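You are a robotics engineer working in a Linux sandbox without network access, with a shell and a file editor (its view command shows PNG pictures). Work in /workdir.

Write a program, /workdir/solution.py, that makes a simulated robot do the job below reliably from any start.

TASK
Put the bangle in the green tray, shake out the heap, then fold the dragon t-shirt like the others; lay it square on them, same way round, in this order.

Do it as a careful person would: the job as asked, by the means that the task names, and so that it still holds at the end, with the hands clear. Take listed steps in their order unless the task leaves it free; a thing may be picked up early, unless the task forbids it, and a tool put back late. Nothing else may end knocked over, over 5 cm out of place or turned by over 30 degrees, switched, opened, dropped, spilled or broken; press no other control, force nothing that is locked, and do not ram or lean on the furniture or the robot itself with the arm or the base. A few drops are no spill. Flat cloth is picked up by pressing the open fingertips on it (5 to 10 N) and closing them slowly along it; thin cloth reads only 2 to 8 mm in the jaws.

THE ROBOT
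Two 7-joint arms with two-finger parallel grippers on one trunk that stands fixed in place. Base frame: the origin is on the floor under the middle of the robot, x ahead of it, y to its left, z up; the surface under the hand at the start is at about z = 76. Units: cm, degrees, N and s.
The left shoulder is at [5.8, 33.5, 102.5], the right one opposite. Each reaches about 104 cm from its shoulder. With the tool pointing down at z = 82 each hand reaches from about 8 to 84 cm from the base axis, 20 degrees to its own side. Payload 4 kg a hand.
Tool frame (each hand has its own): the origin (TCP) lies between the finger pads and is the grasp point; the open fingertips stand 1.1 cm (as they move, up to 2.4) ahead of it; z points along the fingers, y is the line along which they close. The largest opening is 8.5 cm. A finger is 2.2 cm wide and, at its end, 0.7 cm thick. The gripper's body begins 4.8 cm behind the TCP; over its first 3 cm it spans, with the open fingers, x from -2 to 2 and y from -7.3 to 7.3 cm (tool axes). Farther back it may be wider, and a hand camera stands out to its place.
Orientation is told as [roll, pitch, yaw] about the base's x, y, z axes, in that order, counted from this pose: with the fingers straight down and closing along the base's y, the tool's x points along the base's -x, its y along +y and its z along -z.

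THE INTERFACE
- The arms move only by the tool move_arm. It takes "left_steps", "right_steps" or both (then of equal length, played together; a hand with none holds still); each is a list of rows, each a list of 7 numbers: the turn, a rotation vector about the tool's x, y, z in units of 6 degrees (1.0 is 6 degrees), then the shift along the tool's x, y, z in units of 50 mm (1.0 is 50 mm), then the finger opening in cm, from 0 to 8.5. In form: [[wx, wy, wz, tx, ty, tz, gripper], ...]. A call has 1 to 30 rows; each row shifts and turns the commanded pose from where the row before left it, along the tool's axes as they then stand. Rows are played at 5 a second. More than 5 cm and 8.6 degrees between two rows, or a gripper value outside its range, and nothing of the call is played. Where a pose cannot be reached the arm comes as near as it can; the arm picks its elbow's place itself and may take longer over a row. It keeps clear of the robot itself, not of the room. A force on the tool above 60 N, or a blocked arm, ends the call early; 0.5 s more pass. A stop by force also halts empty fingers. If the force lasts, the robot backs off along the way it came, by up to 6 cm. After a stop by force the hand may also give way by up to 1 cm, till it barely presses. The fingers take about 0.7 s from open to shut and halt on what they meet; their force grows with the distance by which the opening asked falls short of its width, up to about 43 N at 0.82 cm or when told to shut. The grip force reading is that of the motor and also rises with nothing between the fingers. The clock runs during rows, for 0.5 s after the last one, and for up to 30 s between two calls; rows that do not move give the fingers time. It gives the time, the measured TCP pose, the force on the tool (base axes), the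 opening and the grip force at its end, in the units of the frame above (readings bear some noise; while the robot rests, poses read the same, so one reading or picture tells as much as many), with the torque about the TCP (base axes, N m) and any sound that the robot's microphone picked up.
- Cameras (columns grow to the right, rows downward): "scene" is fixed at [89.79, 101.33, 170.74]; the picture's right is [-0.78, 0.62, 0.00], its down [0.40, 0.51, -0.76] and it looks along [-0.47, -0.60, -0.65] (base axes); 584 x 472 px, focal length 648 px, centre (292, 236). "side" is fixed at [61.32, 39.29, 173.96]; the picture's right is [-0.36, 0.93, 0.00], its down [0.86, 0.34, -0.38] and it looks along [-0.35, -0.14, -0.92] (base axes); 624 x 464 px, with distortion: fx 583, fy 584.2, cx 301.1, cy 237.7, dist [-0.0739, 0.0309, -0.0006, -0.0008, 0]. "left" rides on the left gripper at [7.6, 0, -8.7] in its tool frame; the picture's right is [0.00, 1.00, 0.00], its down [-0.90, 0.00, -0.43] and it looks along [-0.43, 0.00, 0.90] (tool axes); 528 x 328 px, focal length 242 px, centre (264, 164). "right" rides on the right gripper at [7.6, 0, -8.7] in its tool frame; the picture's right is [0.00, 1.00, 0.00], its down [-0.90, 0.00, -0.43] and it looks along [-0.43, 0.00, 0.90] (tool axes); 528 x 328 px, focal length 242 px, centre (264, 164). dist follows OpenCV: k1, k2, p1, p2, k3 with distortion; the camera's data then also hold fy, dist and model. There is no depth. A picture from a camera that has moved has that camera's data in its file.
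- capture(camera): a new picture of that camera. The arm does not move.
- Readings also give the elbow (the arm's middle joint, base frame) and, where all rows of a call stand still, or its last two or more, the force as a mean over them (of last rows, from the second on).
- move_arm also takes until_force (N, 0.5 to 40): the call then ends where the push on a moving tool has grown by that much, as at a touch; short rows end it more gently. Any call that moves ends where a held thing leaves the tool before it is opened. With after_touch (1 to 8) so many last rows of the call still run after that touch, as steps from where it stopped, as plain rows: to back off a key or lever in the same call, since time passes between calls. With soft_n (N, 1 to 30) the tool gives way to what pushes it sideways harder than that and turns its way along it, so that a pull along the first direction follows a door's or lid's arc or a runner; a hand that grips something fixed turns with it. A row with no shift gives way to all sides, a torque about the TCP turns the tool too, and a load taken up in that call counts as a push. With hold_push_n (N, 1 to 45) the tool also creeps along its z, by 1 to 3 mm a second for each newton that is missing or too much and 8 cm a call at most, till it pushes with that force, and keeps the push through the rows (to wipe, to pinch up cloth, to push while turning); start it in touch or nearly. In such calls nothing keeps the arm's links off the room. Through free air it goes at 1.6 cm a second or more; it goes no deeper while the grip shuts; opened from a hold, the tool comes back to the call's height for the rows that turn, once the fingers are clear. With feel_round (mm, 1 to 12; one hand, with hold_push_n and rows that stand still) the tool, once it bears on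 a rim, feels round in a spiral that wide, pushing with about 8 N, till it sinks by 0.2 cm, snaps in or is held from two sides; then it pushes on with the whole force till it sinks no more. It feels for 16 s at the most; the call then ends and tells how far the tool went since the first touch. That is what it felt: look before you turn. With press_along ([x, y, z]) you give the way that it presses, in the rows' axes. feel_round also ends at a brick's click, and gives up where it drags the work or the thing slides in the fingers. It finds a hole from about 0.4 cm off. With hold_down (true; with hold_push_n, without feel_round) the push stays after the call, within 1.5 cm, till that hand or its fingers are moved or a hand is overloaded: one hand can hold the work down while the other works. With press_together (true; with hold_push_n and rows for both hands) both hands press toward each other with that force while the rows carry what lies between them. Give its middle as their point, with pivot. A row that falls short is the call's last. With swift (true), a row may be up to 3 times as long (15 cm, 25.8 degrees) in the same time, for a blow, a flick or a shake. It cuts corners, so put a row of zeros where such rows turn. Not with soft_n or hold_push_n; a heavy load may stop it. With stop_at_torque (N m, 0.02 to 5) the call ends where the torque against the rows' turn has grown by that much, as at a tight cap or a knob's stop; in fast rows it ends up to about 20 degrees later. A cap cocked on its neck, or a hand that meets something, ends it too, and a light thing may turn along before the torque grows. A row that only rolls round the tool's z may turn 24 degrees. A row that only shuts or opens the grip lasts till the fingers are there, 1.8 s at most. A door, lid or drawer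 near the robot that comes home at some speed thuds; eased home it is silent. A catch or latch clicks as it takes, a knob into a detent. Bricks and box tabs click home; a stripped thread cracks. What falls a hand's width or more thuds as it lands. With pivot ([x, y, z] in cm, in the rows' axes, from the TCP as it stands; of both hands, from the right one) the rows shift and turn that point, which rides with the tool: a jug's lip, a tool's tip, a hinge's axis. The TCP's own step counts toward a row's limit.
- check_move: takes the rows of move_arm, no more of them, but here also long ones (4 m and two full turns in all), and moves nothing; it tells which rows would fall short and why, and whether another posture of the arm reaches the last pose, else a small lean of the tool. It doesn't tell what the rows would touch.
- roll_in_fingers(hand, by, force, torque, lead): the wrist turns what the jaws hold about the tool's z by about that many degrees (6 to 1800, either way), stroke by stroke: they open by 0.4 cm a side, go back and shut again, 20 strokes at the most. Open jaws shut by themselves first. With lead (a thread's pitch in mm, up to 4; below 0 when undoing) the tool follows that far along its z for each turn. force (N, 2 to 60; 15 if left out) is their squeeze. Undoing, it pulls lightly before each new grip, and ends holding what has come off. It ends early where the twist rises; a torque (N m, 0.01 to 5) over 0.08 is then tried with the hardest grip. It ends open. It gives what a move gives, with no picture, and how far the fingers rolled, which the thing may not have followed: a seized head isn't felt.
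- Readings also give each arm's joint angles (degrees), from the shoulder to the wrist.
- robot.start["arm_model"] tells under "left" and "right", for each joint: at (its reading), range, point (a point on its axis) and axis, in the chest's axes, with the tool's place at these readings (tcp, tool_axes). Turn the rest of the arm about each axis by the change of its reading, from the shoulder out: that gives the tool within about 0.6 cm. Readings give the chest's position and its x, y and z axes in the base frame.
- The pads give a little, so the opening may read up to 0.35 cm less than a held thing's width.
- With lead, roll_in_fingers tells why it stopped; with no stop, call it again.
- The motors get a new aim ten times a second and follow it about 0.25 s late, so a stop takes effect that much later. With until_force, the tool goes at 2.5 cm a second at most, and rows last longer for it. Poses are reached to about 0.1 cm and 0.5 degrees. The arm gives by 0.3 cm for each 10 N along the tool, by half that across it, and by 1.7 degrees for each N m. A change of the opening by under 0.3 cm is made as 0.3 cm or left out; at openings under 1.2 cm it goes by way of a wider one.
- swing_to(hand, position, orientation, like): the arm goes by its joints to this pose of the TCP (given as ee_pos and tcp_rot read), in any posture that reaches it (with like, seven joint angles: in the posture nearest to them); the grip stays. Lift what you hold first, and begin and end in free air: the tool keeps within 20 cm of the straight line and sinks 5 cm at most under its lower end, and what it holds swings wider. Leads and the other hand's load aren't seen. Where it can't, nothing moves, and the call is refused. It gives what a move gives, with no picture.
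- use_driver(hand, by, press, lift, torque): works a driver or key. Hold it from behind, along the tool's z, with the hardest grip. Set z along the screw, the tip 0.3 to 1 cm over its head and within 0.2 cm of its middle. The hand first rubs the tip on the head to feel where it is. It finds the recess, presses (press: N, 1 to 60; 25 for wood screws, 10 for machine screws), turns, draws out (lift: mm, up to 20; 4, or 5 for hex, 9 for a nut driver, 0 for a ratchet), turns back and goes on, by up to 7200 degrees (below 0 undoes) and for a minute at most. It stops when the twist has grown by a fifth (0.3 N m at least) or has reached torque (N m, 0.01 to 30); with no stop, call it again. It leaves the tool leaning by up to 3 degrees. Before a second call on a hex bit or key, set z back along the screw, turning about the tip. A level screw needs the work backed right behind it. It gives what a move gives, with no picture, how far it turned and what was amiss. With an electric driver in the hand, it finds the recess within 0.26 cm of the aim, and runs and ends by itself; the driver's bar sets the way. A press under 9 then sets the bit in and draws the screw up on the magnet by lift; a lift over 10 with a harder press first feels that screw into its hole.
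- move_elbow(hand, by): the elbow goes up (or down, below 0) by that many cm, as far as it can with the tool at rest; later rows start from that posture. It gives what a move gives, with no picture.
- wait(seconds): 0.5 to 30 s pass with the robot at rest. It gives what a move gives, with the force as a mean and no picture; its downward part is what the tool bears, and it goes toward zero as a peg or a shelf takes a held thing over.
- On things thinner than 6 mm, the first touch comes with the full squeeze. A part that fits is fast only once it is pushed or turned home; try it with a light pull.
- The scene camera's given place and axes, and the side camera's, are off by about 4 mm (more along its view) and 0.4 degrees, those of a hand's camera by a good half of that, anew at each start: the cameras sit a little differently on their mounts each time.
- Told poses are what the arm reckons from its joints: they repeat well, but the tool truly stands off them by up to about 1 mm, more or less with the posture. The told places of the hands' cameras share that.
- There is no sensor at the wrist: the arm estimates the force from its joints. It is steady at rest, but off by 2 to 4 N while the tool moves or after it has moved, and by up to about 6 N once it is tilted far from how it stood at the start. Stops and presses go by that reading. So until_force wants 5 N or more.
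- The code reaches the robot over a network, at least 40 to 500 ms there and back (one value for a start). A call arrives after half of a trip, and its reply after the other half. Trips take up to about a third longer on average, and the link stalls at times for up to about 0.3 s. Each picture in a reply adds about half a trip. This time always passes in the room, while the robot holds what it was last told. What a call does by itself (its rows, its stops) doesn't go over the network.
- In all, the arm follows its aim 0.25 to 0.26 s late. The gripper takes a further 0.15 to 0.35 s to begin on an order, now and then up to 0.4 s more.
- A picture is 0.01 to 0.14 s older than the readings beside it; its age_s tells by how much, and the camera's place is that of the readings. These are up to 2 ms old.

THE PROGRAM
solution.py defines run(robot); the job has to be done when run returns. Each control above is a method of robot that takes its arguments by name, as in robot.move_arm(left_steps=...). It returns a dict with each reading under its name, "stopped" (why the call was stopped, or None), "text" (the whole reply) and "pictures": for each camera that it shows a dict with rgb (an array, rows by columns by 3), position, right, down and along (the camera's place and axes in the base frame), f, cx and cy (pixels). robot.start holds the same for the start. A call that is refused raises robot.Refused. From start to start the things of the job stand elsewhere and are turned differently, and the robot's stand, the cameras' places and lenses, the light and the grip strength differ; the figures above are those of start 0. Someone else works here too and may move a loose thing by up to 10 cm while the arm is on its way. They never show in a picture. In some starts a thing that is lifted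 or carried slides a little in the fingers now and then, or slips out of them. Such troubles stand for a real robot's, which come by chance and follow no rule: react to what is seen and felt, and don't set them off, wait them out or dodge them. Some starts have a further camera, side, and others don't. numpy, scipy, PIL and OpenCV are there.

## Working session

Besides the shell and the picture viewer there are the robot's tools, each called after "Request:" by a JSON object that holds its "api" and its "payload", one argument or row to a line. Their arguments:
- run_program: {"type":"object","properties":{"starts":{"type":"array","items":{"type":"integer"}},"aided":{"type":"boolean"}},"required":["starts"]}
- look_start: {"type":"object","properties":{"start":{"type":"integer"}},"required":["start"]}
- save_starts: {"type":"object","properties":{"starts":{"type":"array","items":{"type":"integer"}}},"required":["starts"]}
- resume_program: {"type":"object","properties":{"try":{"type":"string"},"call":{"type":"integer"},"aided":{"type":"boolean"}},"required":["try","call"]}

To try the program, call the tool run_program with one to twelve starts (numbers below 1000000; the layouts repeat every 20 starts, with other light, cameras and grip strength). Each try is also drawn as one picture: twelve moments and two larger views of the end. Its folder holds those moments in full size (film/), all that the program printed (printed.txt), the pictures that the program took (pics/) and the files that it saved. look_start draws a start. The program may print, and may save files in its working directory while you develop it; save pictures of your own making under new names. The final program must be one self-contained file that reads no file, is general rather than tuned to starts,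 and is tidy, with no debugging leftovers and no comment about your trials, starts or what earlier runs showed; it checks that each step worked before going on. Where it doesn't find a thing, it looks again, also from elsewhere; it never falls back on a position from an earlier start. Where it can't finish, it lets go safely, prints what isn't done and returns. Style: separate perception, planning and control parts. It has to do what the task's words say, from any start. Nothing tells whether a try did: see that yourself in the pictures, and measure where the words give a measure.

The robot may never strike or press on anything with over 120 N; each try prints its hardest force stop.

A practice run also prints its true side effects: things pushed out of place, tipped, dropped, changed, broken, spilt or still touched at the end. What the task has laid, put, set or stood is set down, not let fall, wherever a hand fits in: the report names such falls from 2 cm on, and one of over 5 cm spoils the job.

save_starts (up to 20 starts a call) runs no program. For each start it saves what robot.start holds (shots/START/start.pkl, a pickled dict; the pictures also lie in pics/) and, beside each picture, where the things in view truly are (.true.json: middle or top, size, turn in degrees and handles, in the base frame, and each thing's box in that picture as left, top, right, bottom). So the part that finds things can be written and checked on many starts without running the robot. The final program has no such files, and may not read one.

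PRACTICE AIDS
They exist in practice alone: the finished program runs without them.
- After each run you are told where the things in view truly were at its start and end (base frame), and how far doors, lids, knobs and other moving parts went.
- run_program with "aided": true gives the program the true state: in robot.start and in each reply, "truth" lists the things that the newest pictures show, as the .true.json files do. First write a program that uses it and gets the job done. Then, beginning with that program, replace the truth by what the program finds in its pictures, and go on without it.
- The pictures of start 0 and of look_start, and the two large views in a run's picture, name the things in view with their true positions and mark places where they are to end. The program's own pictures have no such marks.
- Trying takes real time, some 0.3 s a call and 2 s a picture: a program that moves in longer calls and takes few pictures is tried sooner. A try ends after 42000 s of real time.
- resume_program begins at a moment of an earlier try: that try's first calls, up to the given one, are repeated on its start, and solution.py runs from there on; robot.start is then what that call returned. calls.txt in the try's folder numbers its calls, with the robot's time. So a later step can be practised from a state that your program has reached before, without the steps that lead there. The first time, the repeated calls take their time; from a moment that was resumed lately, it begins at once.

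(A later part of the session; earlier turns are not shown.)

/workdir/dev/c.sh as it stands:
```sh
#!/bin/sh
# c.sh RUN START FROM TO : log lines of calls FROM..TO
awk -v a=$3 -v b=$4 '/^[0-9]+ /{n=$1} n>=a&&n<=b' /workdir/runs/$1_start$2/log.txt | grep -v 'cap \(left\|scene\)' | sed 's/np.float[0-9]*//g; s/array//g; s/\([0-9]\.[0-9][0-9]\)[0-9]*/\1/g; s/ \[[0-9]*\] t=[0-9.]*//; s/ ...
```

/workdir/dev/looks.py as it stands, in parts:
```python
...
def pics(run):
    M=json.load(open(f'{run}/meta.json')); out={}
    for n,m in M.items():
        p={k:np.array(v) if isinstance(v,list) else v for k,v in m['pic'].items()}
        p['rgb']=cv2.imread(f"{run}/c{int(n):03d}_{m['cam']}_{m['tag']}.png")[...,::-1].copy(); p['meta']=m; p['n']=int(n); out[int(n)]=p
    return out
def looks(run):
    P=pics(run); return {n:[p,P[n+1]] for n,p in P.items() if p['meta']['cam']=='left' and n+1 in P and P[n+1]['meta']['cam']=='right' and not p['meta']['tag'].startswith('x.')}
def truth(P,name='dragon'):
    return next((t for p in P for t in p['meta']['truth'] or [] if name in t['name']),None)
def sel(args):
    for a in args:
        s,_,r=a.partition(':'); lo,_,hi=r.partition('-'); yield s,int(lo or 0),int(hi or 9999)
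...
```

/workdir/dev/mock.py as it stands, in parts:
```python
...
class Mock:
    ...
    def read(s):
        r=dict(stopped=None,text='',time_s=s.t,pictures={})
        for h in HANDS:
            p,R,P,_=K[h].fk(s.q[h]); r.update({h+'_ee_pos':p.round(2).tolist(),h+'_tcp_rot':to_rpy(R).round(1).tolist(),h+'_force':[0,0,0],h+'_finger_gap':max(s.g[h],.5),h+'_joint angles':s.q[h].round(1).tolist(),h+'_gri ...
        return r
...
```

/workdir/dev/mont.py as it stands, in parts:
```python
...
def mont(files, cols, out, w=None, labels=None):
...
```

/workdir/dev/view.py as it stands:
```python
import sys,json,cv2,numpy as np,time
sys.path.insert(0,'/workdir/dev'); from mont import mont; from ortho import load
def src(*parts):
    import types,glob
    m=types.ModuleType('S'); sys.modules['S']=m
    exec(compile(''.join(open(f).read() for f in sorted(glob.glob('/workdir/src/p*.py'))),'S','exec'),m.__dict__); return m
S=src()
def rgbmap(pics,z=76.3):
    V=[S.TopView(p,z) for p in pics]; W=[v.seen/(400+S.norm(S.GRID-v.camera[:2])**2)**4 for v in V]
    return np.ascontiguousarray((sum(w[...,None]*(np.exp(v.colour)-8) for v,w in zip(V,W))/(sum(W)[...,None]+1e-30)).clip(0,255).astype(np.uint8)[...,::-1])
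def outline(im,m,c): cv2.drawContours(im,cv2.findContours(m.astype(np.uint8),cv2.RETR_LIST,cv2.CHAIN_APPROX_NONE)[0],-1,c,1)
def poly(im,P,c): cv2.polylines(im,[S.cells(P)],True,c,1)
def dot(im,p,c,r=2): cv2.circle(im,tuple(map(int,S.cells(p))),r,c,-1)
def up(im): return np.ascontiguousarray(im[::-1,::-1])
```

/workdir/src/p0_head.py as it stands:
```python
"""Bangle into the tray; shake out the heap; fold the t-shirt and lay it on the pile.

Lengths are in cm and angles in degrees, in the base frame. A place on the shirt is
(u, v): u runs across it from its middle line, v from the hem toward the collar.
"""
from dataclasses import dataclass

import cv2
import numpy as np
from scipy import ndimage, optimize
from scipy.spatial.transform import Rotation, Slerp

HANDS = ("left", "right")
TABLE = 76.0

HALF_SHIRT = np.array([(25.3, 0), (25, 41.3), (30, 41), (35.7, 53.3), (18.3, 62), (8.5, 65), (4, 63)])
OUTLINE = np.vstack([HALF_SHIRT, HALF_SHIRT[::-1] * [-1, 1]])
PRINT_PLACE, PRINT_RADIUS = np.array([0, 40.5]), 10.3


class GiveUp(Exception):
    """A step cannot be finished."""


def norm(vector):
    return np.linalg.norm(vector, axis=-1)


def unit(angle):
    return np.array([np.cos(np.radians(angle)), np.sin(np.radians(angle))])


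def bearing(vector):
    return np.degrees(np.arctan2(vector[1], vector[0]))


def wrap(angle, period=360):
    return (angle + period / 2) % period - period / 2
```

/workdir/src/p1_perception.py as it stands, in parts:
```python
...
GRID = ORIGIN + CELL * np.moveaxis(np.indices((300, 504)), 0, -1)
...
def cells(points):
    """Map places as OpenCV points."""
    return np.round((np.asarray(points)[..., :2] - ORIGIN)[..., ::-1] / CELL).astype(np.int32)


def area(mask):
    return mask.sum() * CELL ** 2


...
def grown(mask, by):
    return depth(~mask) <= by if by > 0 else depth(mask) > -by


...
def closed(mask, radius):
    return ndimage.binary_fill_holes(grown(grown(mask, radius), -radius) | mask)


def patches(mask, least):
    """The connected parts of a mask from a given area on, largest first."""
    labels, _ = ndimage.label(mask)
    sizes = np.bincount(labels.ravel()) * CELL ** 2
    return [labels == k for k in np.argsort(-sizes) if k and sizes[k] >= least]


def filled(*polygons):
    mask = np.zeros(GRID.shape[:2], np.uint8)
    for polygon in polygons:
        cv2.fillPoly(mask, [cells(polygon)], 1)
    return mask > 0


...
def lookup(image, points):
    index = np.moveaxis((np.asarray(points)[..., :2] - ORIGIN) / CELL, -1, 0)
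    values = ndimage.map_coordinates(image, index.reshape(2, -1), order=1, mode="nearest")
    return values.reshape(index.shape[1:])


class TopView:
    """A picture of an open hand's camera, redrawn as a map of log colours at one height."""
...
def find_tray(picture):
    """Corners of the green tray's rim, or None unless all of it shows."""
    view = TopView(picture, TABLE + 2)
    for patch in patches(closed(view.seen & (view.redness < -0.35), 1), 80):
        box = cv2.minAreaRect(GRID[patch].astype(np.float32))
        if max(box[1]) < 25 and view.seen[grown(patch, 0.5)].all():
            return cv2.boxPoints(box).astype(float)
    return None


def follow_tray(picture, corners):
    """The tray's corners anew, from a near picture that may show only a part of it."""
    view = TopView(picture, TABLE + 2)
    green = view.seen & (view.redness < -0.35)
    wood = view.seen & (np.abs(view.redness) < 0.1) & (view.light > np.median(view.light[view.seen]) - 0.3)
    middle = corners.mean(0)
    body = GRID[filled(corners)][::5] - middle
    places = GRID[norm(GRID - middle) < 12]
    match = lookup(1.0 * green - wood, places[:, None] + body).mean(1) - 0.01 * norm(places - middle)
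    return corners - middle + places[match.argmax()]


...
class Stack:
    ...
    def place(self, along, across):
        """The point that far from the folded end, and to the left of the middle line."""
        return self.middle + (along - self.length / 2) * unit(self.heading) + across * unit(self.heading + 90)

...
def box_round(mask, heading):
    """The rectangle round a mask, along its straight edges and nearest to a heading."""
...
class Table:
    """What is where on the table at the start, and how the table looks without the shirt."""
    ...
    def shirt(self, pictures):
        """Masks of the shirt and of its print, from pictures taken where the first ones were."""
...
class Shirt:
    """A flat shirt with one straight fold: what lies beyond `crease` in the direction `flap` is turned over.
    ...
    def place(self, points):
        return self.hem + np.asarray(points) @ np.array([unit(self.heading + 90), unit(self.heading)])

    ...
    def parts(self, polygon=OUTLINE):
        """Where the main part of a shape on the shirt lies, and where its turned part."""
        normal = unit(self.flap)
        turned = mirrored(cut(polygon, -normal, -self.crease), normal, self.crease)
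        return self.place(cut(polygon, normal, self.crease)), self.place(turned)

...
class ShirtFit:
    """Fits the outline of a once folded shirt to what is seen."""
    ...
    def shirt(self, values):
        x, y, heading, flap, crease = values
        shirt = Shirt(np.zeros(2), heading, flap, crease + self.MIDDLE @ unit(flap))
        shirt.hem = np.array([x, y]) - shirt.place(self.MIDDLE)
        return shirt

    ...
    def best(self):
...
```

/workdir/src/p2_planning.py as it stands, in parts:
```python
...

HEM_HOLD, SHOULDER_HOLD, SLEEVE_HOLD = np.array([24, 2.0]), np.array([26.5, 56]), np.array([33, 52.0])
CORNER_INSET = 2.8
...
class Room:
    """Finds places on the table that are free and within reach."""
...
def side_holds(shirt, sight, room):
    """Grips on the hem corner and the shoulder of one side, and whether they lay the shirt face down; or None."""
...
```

View /workdir/tmp/m.png

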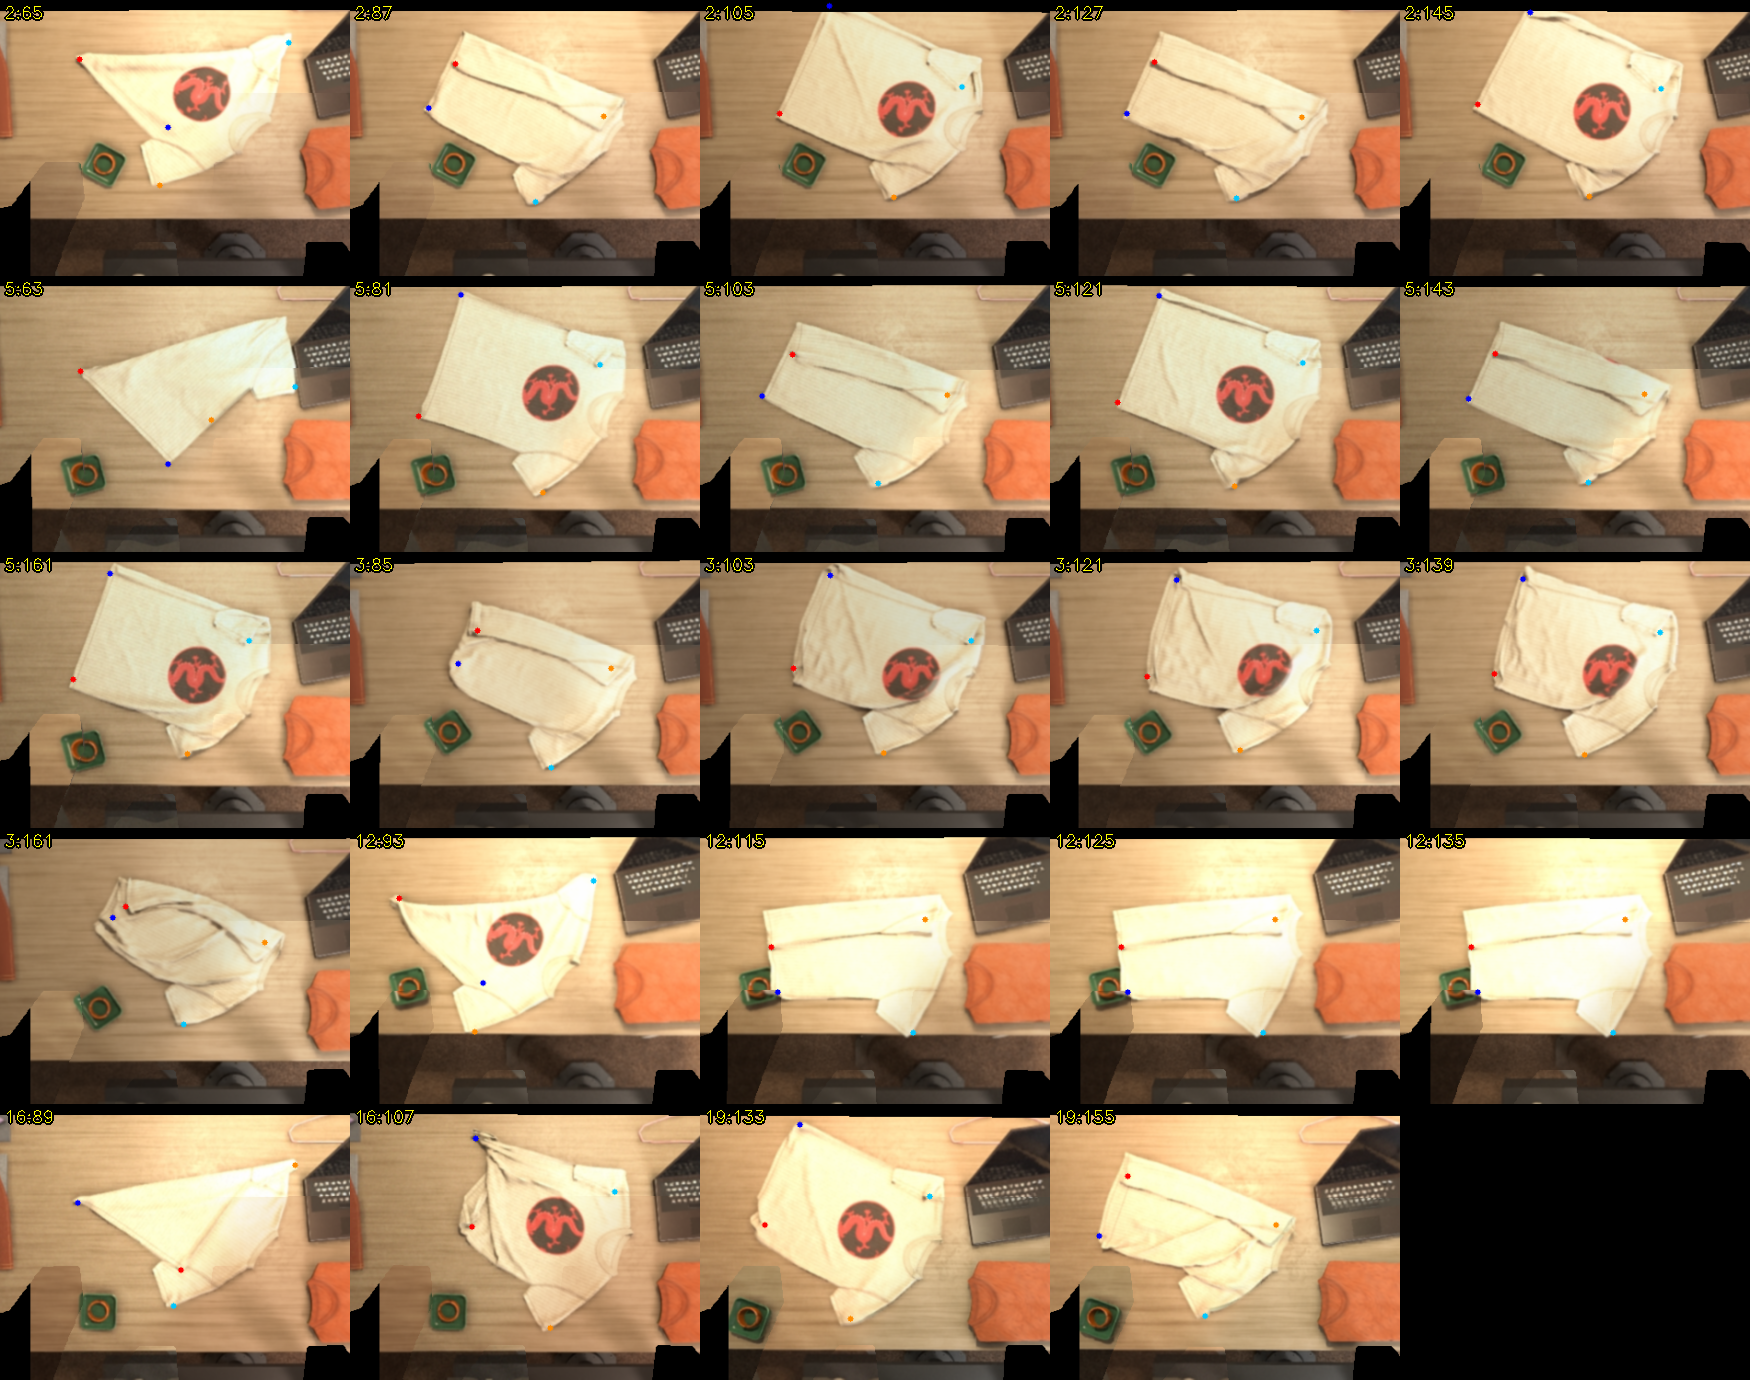

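```bash
cd /workdir/runs && ls 007_start2 | sed -n '20,34p' | tr '\n' ' '; python3 - <<'EOF'
import sys,glob,cv2; sys.path.insert(0,'../dev'); from mont import mont
def g(s,n): return cv2.imread(glob.glob(f'007_start{s}/c{n:03d}_*')[0])
ims=[cv2.resize(g(s,n)[10:215,160:490],(560,348),interpolation=cv2.INTER_CUBIC) for s,n in ((2,87),(5,103),(3,103))]
ims+=[cv2.resize(g(s,n),(560,348)) for s,n in ((2,74),(2,75),(2,76),(2,78),(2,79),(2,80),(3,72),(3,73),(3,74))]
mont(ims,3,'../tmp/m.png')
EOF
```

```text
c065_left_open_out.png c066_right_open_out.png c074_scene_x.open_out.lay_by_side.hang_up.shake.png c075_left_x.open_out.lay_by_side.hang_up.shake.png c076_right_x.open_out.lay_by_side.hang_up.shake.png c078_scene_x.open_out.lay_by_side.png c079_left_x.open_out.lay_by_side.png c080_right_x.open_out.lay_by_side.png c082_scene_x.open_out.lay_by_side.png c083_left_x.open_out.lay_by_side.png c084_right_x.open_out.lay_by_side.png c087_left_open_out.png c088_right_open_out.png c096_scene_x.open_out.lay_by_side.hang_up.shake.png c097_left_x.open_out.lay_by_side.hang_up.shake.png 
```

View /workdir/tmp/m.png

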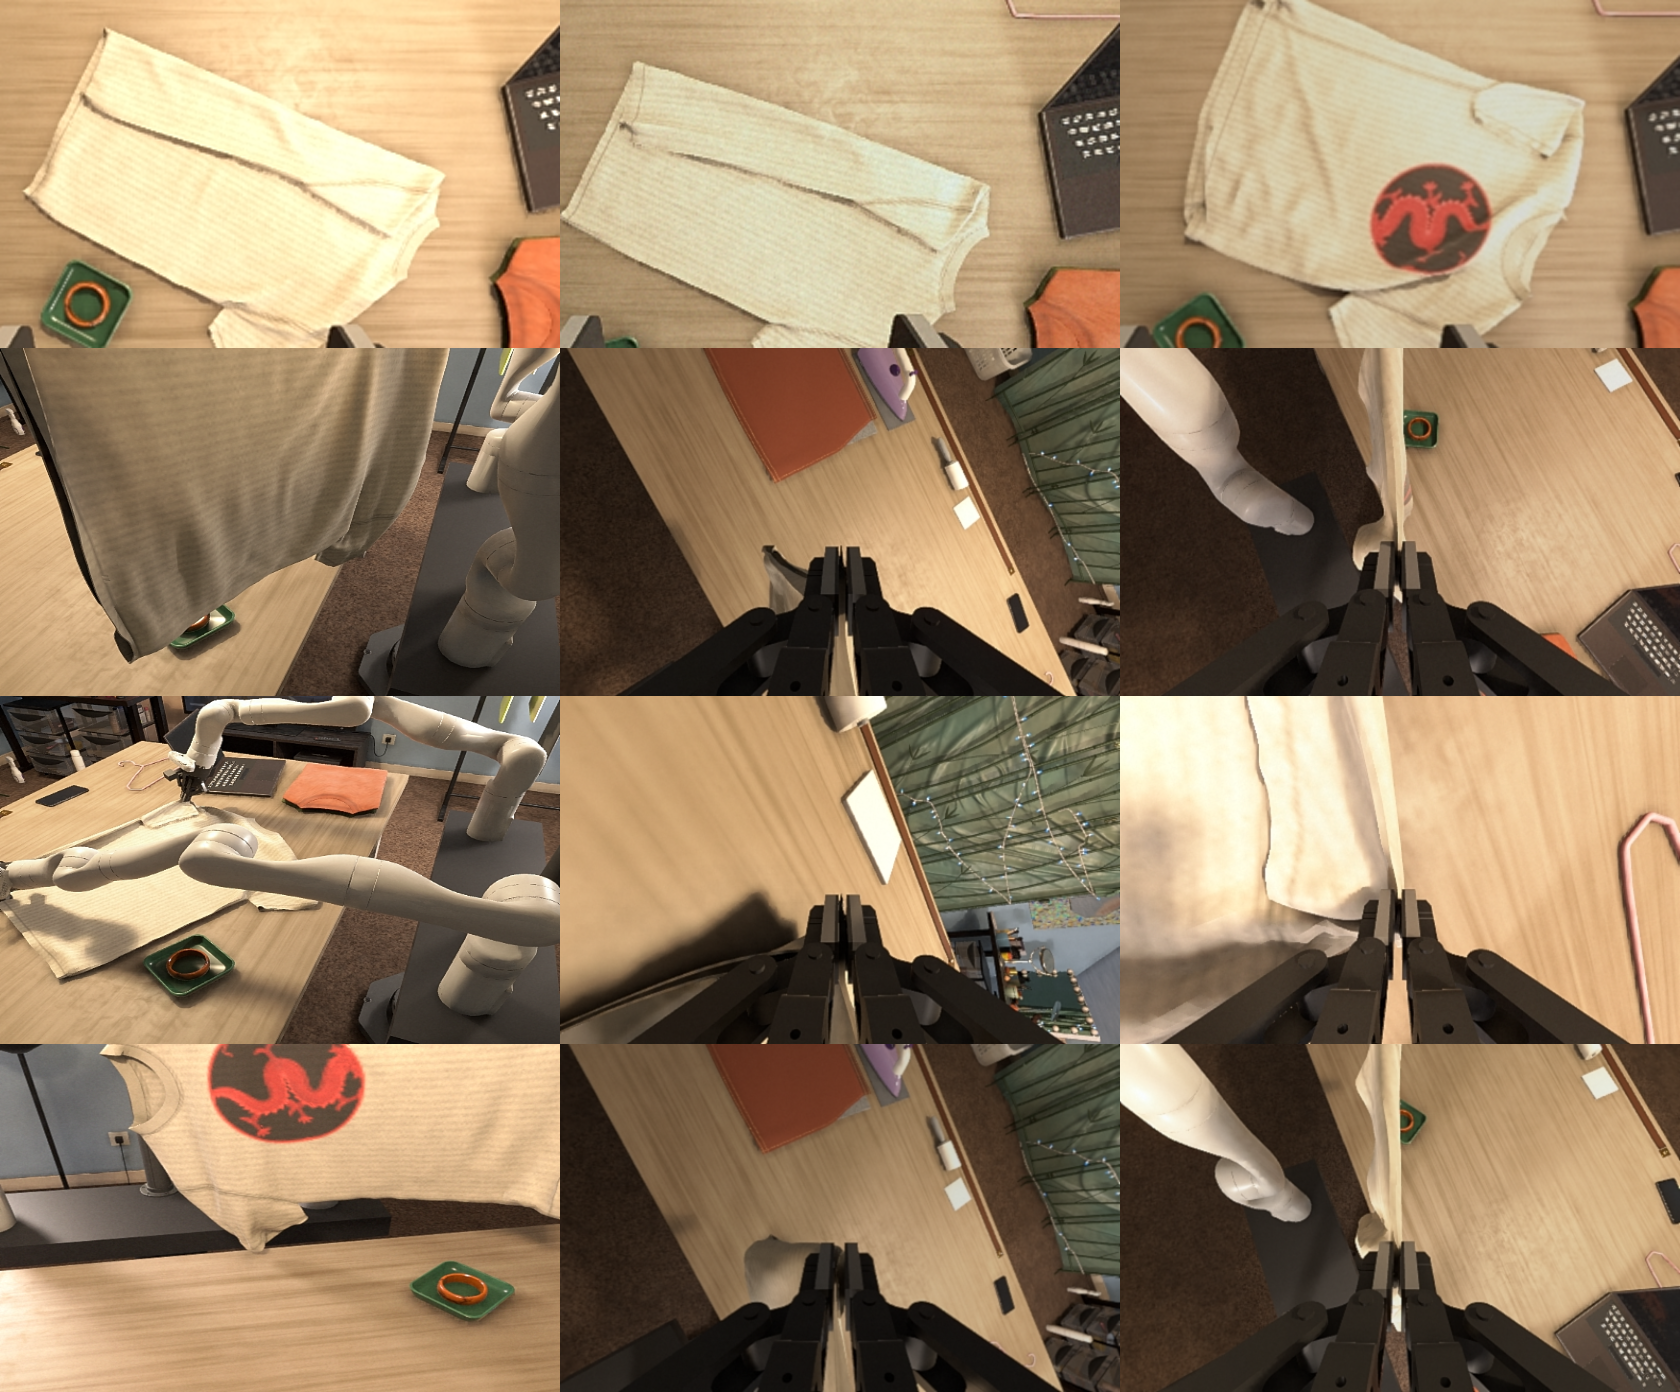

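```bash
cd /workdir/dev && cat > gridv.py <<'EOF'
from looks import *
def framed(P,origin,heading,ur=(-40,40),vr=(-5,72),k=7,z=76.4,grid=True):
    """picture in the frame (left, ahead): ahead is up"""
    u=np.arange(ur[1],ur[0],-1/k); v=np.arange(vr[1],vr[0],-1/k); W=S.Shirt(np.array(origin,float),heading).place(np.stack(np.meshgrid(u,v),-1))
    acc=0;ws=1e-30
    for p in P:
        r=np.dstack([W,np.full(W.shape[:2],z)])-p['position']; a=r@p['along']; px=[(p[c]+p['f']*(r@p[x])/a).astype(np.float32) for c,x in(('cx','right'),('cy','down'))]
        w=S.lookup(S.TopView(p,z).seen*1.0,W)**8/(400+S.norm(W-p['position'][:2])**2)**8
        acc=acc+w[...,None]*cv2.remap(p['rgb'],*px,cv2.INTER_CUBIC); ws=ws+w[...,None]
    im=np.ascontiguousarray((acc/ws).clip(0,255).astype(np.uint8)[...,::-1]); to=lambda q:np.round((np.array([ur[1],vr[1]])-np.array(q))*k).astype(np.int32)
    if grid:
        for a in range(-60,61,5):
            for b in range(-60,81,5): cv2.circle(im,tuple(map(int,to((a,b)))),2 if a%10==0 and b%10==0 else 1,(255,0,0) if a and b else (0,0,255),-1)
    return im,to
if __name__=='__main__':
    ims=[]
    for s,n in((5,81),(2,105),(5,121),(2,87),(5,103),(12,115)):
        P=looks(f'/workdir/runs/007_start{s}')[n]; t=truth(P); c=np.array(t['own_corners'])[:,:2]; o=c[:2].mean(0); nk=np.array(t['neck'][:2])
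        if len(ims)>2: hd=S.box_round(S.filled(np.array([c[1],c[2],c[2]+.01])),0).heading if 0 else {2:-113.5,5:-110,12:-85.5}[s]; o=nk-62*S.unit(hd)
        else: hd=S.bearing(nk-o)
        im,to=framed(P,o,hd); cv2.polylines(im,[to(S.OUTLINE)],True,(0,150,0),1); ims.append(im)
    mont(ims,3,'/workdir/tmp/m.png')
EOF
python3 gridv.py
```

```text
(no output)
```

View /workdir/tmp/m.png

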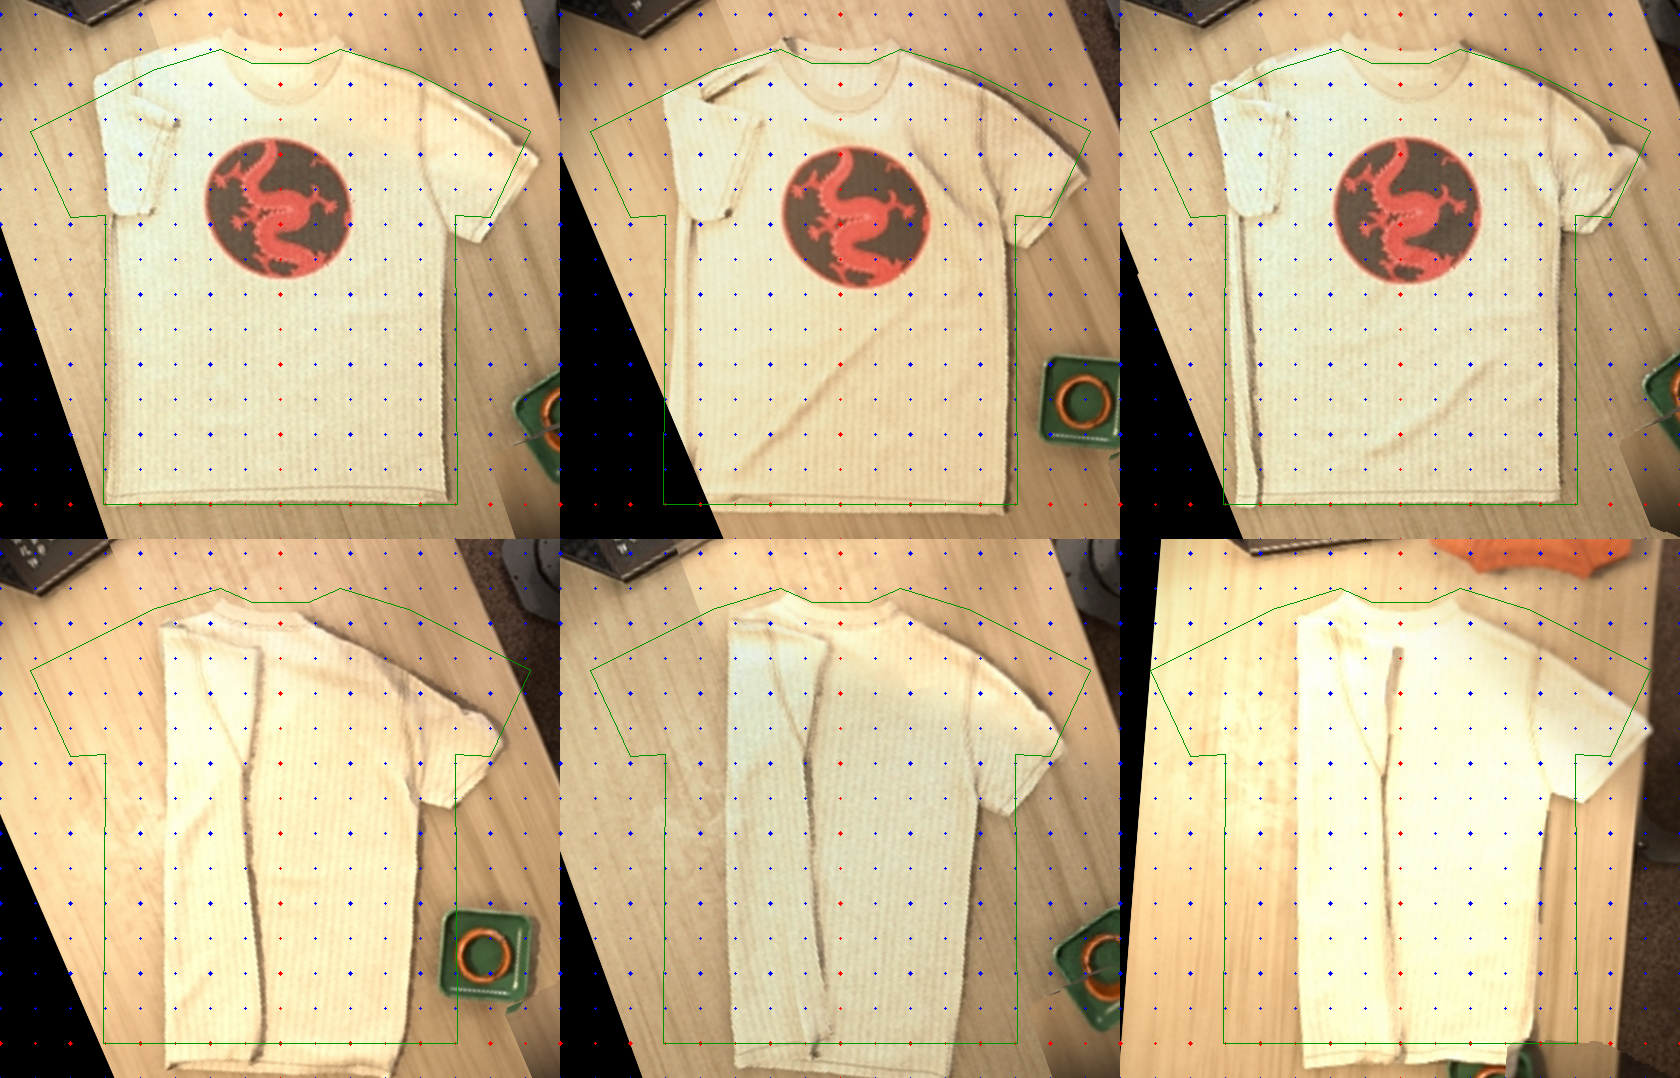

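```bash
cd /workdir/dev && cat > cost.py <<'EOF'
import sys,re,glob,collections
C=collections.defaultdict(list)
for d in glob.glob(f'/workdir/runs/{sys.argv[1]}_start*'):
    w=0
    for l in open(d+'/log.txt'):
        m=re.match(r'(\d+) \[(\d+)\] t=([\d.]+) \+(\S+) (\S+) (\d*)',l)
        if m:
            t=m[5].replace('open_out.',''); t+=' '+m[6] if t.endswith('pinch') and int(m[6])<6 else ''
            C[t].append((int(m[2])-w,float(m[4]))); w=int(m[2])
for t,v in sorted(C.items(),key=lambda kv:-sum(a for a,b in kv[1]))[:22]: print(t,len(v),'wall %.0f sim %.1f'%(sum(a for a,b in v)/len(v),sum(b for a,b in v)/len(v)),end=' | ')
EOF
python3 cost.py 007; echo; W=170 ./c.sh 007 1 1 30 | sed 's/ r\[.*//'; python3 - <<'EOF'
from looks import *
ims=[]
for s,n in((1,21),(1,23),(18,21),(18,23)):
    p=pics(f'/workdir/runs/007_start{s}'); n=max(k for k in p if k<=n); p=p[n]; v=S.TopView(p,78); im=rgbmap([p],78); outline(im,v.seen&(v.redness<-0.35),(0,0,255)); c=S.cells((45,45)); ims.append(cv2.resize(up(im[c[1]-60:c[1]+60,c[0]-70:c[0]+70]),None,fx=2,fy=2))
mont(ims,4,'/workdir/tmp/m.png')
EOF
```

```text
draw_out 56 wall 159 sim 4.2 | spread.hang_up.pinch 5 15 wall 332 sim 8.0 | lay_by_side.hang_up.pinch 5 18 wall 230 sim 7.7 | draw_out.shake 28 wall 121 sim 3.8 | lay_by_side 26 wall 128 sim 5.3 | take_heap.set_fingers 12 wall 272 sim 4.3 | spread.hang_up 30 wall 104 sim 2.5 | spread 15 wall 202 sim 5.5 | take_end.pinch 5 17 wall 172 sim 5.7 | draw_out.release 28 wall 80 sim 2.5 | lay_by_side.hang_up 36 wall 62 sim 2.6 | spread.hang_up.stretch 15 wall 130 sim 3.7 | spread.hang_up.shake 15 wall 125 sim 3.4 | lay_by_side.hang_up.stretch 18 wall 78 sim 3.6 | lay_by_side.release 18 wall 73 sim 3.1 | lay_by_side.hang_up.shake 18 wall 70 sim 3.2 | spread.release 15 wall 65 sim 2.3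 | open_out 74 wall 10 sim 3.2 | take_heap 12 wall 57 sim 3.5 | put_bangle_away.swing 24 wall 17 sim 9.1 | lay_by_side.hang_up.pinch 3 18 wall 22 sim 1.3 | lay_by_side.hang_up.pinch 20 wall 20 sim 7.0 | 
1 +10.2 put_bangle_away.swing  l[44.7,49.4,103.4] F[0,0,-2] g8.52
2 +8.0 put_bangle_away.swing  l[56.9,30.0,136.8] F[-1,2,-2] g8.52
3 +2.8 put_bangle_away.search 4 l[29.1,42.0,128.8] F[-1,2,0] g8.52
5 +1.7 put_bangle_away.search 1 l[28.8,42.1,128.9] F[1,2,-1] g8.52
  > find_bangle [39.3 31.4]
7 +2.0 put_bangle_away.search 6 l[39.1,31.5,90.3] F[-1,0,-1] g8.52
  > find_bangle [39.4 31.3]
9 +2.0 put_bangle_away.carry_bangle 6 l[36.2,31.8,81.9] F[-2,0,0] g4.0
10 +1.8 put_bangle_away.carry_bangle 1 l[36.1,31.8,78.8] F[1,0,-2] g4.0
11 +1.5 put_bangle_away.carry_bangle.set_fingers 1 l[36.2,31.8,78.8] F[1,0,-2] g0.71
12 +1.0 put_bangle_away.carry_bangle 2 l[36.1,31.7,82.4] F[-2,0,0] g0.71
13 +1.8 put_bangle_away.carry_bangle 6 l[38.5,48.1,82.2] F[0,-1,-1] g0.71
  > follow_tray [[35.2 51.9]
 [37.7 40.3]
 [49.4 42.8]
 [46.9 54.4]]
15 +1.9 put_bangle_away.carry_bangle 1 l[39.0,47.8,79.4] F[0,1,1] g0.71
16 +1.7 put_bangle_away.carry_bangle.release 3 l[39.1,47.9,85.4] F[-1,1,-2] g1.8
17 +0.9 put_bangle_away 2 l[39.1,47.9,93.5] F[0,-1,0] g1.8
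18 +2.1 put_bangle_away.search 7 l[28.9,42.0,128.9] F[1,1,-1] g8.52
20 +2.0 put_bangle_away.search 3 l[46.9,30.2,129.0] F[-1,0,-2] g8.52
22 +2.6 put_bangle_away.search 5 l[23.1,59.8,128.8] F[-3,2,-2] g8.52
```

View /workdir/tmp/m.png

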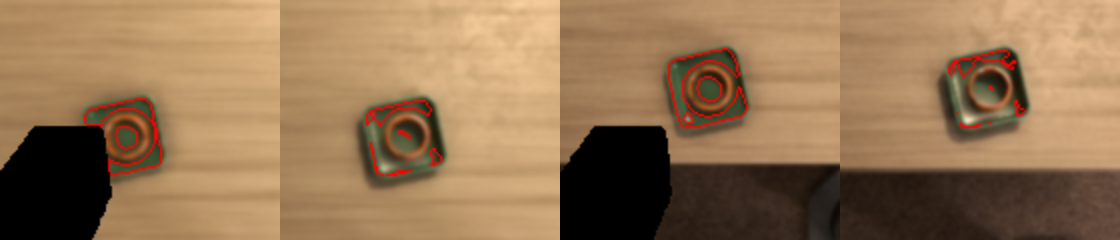

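```bash
cd /workdir && grep -n -A14 'def pinch' dev/e3.py | cut -c1-220; grep -v cap runs/004_start0/log.txt | sed 's/ q\[[^]]*\]//g' | cut -c1-150 | sed -n '17,40p'; grep -h 'pinch 5\|take_heap.set' runs/007_start*/log.txt | awk '{print $4}' | tr '\n' ' '
```

```text
40:    def pinch(again=False, **tg):
41-        hd = {}
42-        for h, (p, a) in tg.items():
43-            hd[h] = azim(h, p) + (a - azim(h, p) + 90) % 180 - 90
44-        G = 6
45-        line(hd=hd, g={h: G for h in tg}, v=8, **{h: [p[0], p[1], 90] for h, (p, a) in tg.items()})
46-        for h in tg: A.cap(h, 'above')
47-        z = 76 + tipoff(G)
48-        line(hd=hd, **{h: [p[0], p[1], z + .5] for h, (p, a) in tg.items()})
49-        gs = [G, 5, 4, 3, 2, 1.2, 0, 0]
50-        if (V[1] == 'h') != again:
51-            A.play({h: [(np.array([p[0], p[1], z]), A.rot(h), g) for g in [G] + gs] for h, (p, a) in tg.items()}, hold_push_n=7)
52-        else:
53-            A.play({h: [(np.array([p[0] + .02 * (k % 2), p[1], 76 + tipoff(gs[max(k - 1, 0)]) - .2]), A.rot(h), g) for k, g in enumerate(gs)] for h, (p, a) in tg.items()})
54-        for h in tg: A.cap(h, 'shut')
[   87] t=39.9  l: [70.0, 45.0, 80.1] F[-0.1, 0.9, -0.7] g4.03 r: [59.6, -32.8, 129.4] F[0.6, -1.6, -0.9] g8.51 
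[   95] t=43.4  l: [70.1, 45.0, 78.3] F[-0.3, -0.1, 3.0] g4.03 r: [59.6, -32.8, 129.4] F[0.6, -1.6, -0.8] g8.51 stopped in row 14 (left hand): the for
[   97] t=44.3  l: [70.0, 45.1, 80.0] F[0.2, -1.5, 0.3] g4.03 r: [59.6, -32.8, 129.4] F[0.4, -1.2, -0.7] g8.51 
[  101] t=45.7  l: [70.0, 45.0, 80.0] F[-0.7, -1.8, 0.4] g1.51 r: [59.6, -32.8, 129.4] F[0.3, -1.1, -0.7] g8.51 
[  109] t=49.3  l: [70.0, 45.0, 78.4] F[-0.1, -1.3, 1.8] g1.51 r: [59.6, -32.8, 129.4] F[0.7, -0.6, -0.6] g8.51 stopped in row 15 (left hand): the for
[  112] t=50.1  l: [70.0, 45.0, 80.0] F[-0.6, -1.2, -0.7] g1.51 r: [59.6, -32.8, 129.4] F[0.7, -0.4, -0.7] g8.51 
[  120] t=53.8  l: [58.7, 18.6, 133.9] F[2.1, -0.2, -1.6] g1.51 r: [57.5, -37.4, 123.6] F[-0.4, -0.1, 0.4] g8.51 
[  131] t=57.6  l: [54.0, 54.9, 119.9] F[0.4, 0.8, -0.5] g1.51 r: [46.5, 10.0, 96.1] F[-0.4, -1.1, -0.3] g8.51 
[  209] t=59.6  l: [53.9, 54.9, 120.0] F[0.5, 0.5, -0.6] g1.51 r: [46.3, 10.2, 86.4] F[-0.1, -0.6, 0.9] g8.51 
[  516] t=65.3  l: [53.9, 54.9, 120.0] F[0.4, 0.7, -0.5] g1.51 r: [46.3, 10.2, 86.4] F[-0.9, -0.9, 1.2] g0.76 
[  734] t=70.0  l: [53.9, 52.1, 118.0] F[1.3, -1.6, -1.6] g8.51 r: [55.8, 15.8, 174.0] F[-1.1, 0.4, 1.2] g0.72 
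[  931] t=75.0  l: [54.0, 52.2, 118.0] F[1.0, -0.6, -2.3] g8.51 r: [55.8, 15.6, 174.0] F[-0.6, 1.7, 0.4] g0.72 
[  986] t=77.0  l: [54.0, 52.1, 117.9] F[2.9, 0.6, 0.1] g8.51 r: [55.8, 15.7, 174.0] F[-0.6, -0.8, -0.5] g0.72 
[ 1188] t=81.8  l: [54.0, 52.1, 117.9] F[3.2, 0.6, 0.1] g8.51 r: [56.2, -12.1, 109.5] F[0.0, 0.0, -0.2] g0.72 
[ 1354] t=84.6  l: [60.0, 7.7, 90.2] F[-0.9, 1.6, -0.2] g6.05 r: [56.2, -12.0, 109.4] F[-0.6, -0.3, -1.1] g0.72 
[ 1421] t=86.2  l: [59.8, 7.7, 78.4] F[0.0, -0.1, 4.2] g6.05 r: [56.2, -12.0, 109.4] F[0.1, 0.1, -0.8] g0.72 
[ 1526] t=89.8  l: [60.0, 7.7, 78.8] F[-1.0, -2.0, 11.5] g0.49 r: [56.2, -12.0, 109.4] F[0.4, 0.2, -0.9] g0.72 
[ 1600] t=92.2  l: [58.2, 23.8, 119.4] F[0.8, -1.9, -1.4] g0.43 r: [58.0, -12.0, 118.1] F[-0.5, -0.4, 0.4] g0.72 
[ 1644] t=93.9  l: [58.2, 23.8, 119.4] F[0.7, -1.3, -1.5] g0.43 r: [58.0, -12.0, 118.1] F[-1.0, 0.2, 0.1] g8.51 
[ 1793] t=97.4  l: [66.0, 3.8, 173.9] F[-0.5, 2.8, 0.8] g0.43 r: [54.0, -35.9, 118.0] F[-0.5, 1.6, 1.1] g8.51 
[ 1984] t=102.7  l: [66.0, 3.8, 173.9] F[0.7, 0.5, -1.0] g0.43 r: [54.0, -35.9, 118.0] F[-0.1, 0.5, 0.7] g8.51 
[ 2048] t=104.8  l: [66.0, 3.8, 173.9] F[0.8, 2.3, 0.9] g0.43 r: [54.0, -35.9, 118.0] F[-1.4, -1.8, -0.5] g8.51 
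[ 2153] t=108.8  l: [60.0, 33.4, 125.5] F[1.1, -0.3, -1.4] g0.43 r: [54.0, -35.9, 118.0] F[-1.1, -1.4, 0.9] g8.51 
[ 2213] t=112.8  l: [60.0, 33.4, 125.4] F[0.4, -0.1, -1.4] g0.43 r: [64.2, 7.0, 90.0] F[-0.4, -1.0, -0.3] g6.05 
+3.4 +3.0 +7.7 +6.4 +3.2 +8.1 +2.9 +7.6 +12.4 +8.0 +7.5 +8.5 +2.7 +2.5 +1.9 +2.5 +2.1 +1.9 +2.8 +7.7 +11.9 +7.8 +8.7 +11.8 +3.6 +8.1 +3.0 +3.6 +7.8 +6.5 +4.0 +7.4 +3.9 +11.8 +7.5 +6.6 +3.8 +16.3 +8.4 +4.1 +7.9 +8.2 +3.5 +7.4 +3.5 +7.8 +8.4 +3.8 +7.7 +8.1 +3.8 +3.6 +4.7 +7.8 +7.5 +3.4 +7.7 +7.8 +6.4 +7.1 +2.4 +4.4 +6.6 +7.9 +7.2 +7.4 +6.3 +2.6 
```

```bash
cd /workdir && python3 - <<'EOF'
p='src/p0_head.py'; s=open(p).read()
s=s.replace("[(25.3, 0), (25, 41.3), (30, 41), (35.7, 53.3), (18.3, 62), (8.5, 65), (4, 63)]","[(24, 0), (24, 41), (29.5, 40), (36, 52), (20, 62), (8.3, 66.7), (4, 65.2)]").replace("[0, 40.5]","[0, 42.0]")
open(p,'w').write(s)
p='src/p2_planning.py'; s=open(p).read()
s=s.replace("np.array([24, 2.0]), np.array([26.5, 56]), np.array([33, 52.0])","np.array([23, 2.0]), np.array([26, 56.5]), np.array([33.5, 51])")
open(p,'w').write(s)
p='src/p1_perception.py'; s=open(p).read()
s=s.replace('''    for patch in patches(closed(view.seen & (view.redness < -0.35), 1), 80):
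        box = cv2.minAreaRect(GRID[patch].astype(np.float32))
        if max(box[1]) < 25 and view.seen[grown(patch, 0.5)].all():''','''    for patch in patches(closed(view.seen & (view.redness < -0.23), 2.5), 40):
        box = cv2.minAreaRect(GRID[patch].astype(np.float32))
        if 9 < min(box[1]) and max(box[1]) < 20 and view.redness[patch].min() < -0.33 and view.seen[grown(patch, 0.5)].all():''')
s=s.replace("green = view.seen & (view.redness < -0.35)","green = view.seen & (view.redness < -0.25)")
open(p,'w').write(s)
EOF
cd dev; cat > t_dec.py <<'EOF'
from looks import *
from multiprocessing import Pool
def one(a):
    s,lo,hi=a; out=[]; L=looks(f'/workdir/runs/{sys.argv[1]}_start{s}'); T=S.Table(L[min(L)]); R=S.Room(T)
    for n,P in L.items():
        if not lo<=n<=hi: continue
        g=T.shirt(P); im=rgbmap(P); t=truth(P); outline(im,T.taken,(255,255,0)); outline(im,g.cloth,(0,160,0)); l=f'{s}:{n} A{S.area(g.cloth):.0f}'
        if t['lies_open']>.42:
            sh=S.ShirtFit(g).best(); l+=' %.3f %s f%.0f c%.0f'%(sh.misfit,'up' if sh.face_up else 'dn',S.wrap(sh.flap),sh.crease)
            for p,c in zip(sh.parts(),((255,0,0),(0,0,255))):
                if len(p): poly(im,p,c)
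            h=S.side_holds(sh,g,R)
            for q in h[0].values() if h else []: cv2.circle(im,tuple(map(int,S.cells(q.point))),7,(0,0,0),1)
        for c,col in zip(t['own_corners'] if t else [],((255,0,0),(0,0,255),(0,140,255),(255,200,0))): dot(im,c,col,2)
        out.append((up(im)[:270,20:380],l))
    return out
o=sum(Pool(2).map(one,list(sel(sys.argv[3:]))),[])
mont([a for a,b in o],int(sys.argv[2]),'/workdir/tmp/m.png',min(1750//int(sys.argv[2]),570),[b for a,b in o])
EOF
time python3 t_dec.py 007 5 3:30-104 16:30 19:30-135 0:45 7:45
```

```text
real	0m15.742s
user	0m29.692s
sys	0m0.660s
```

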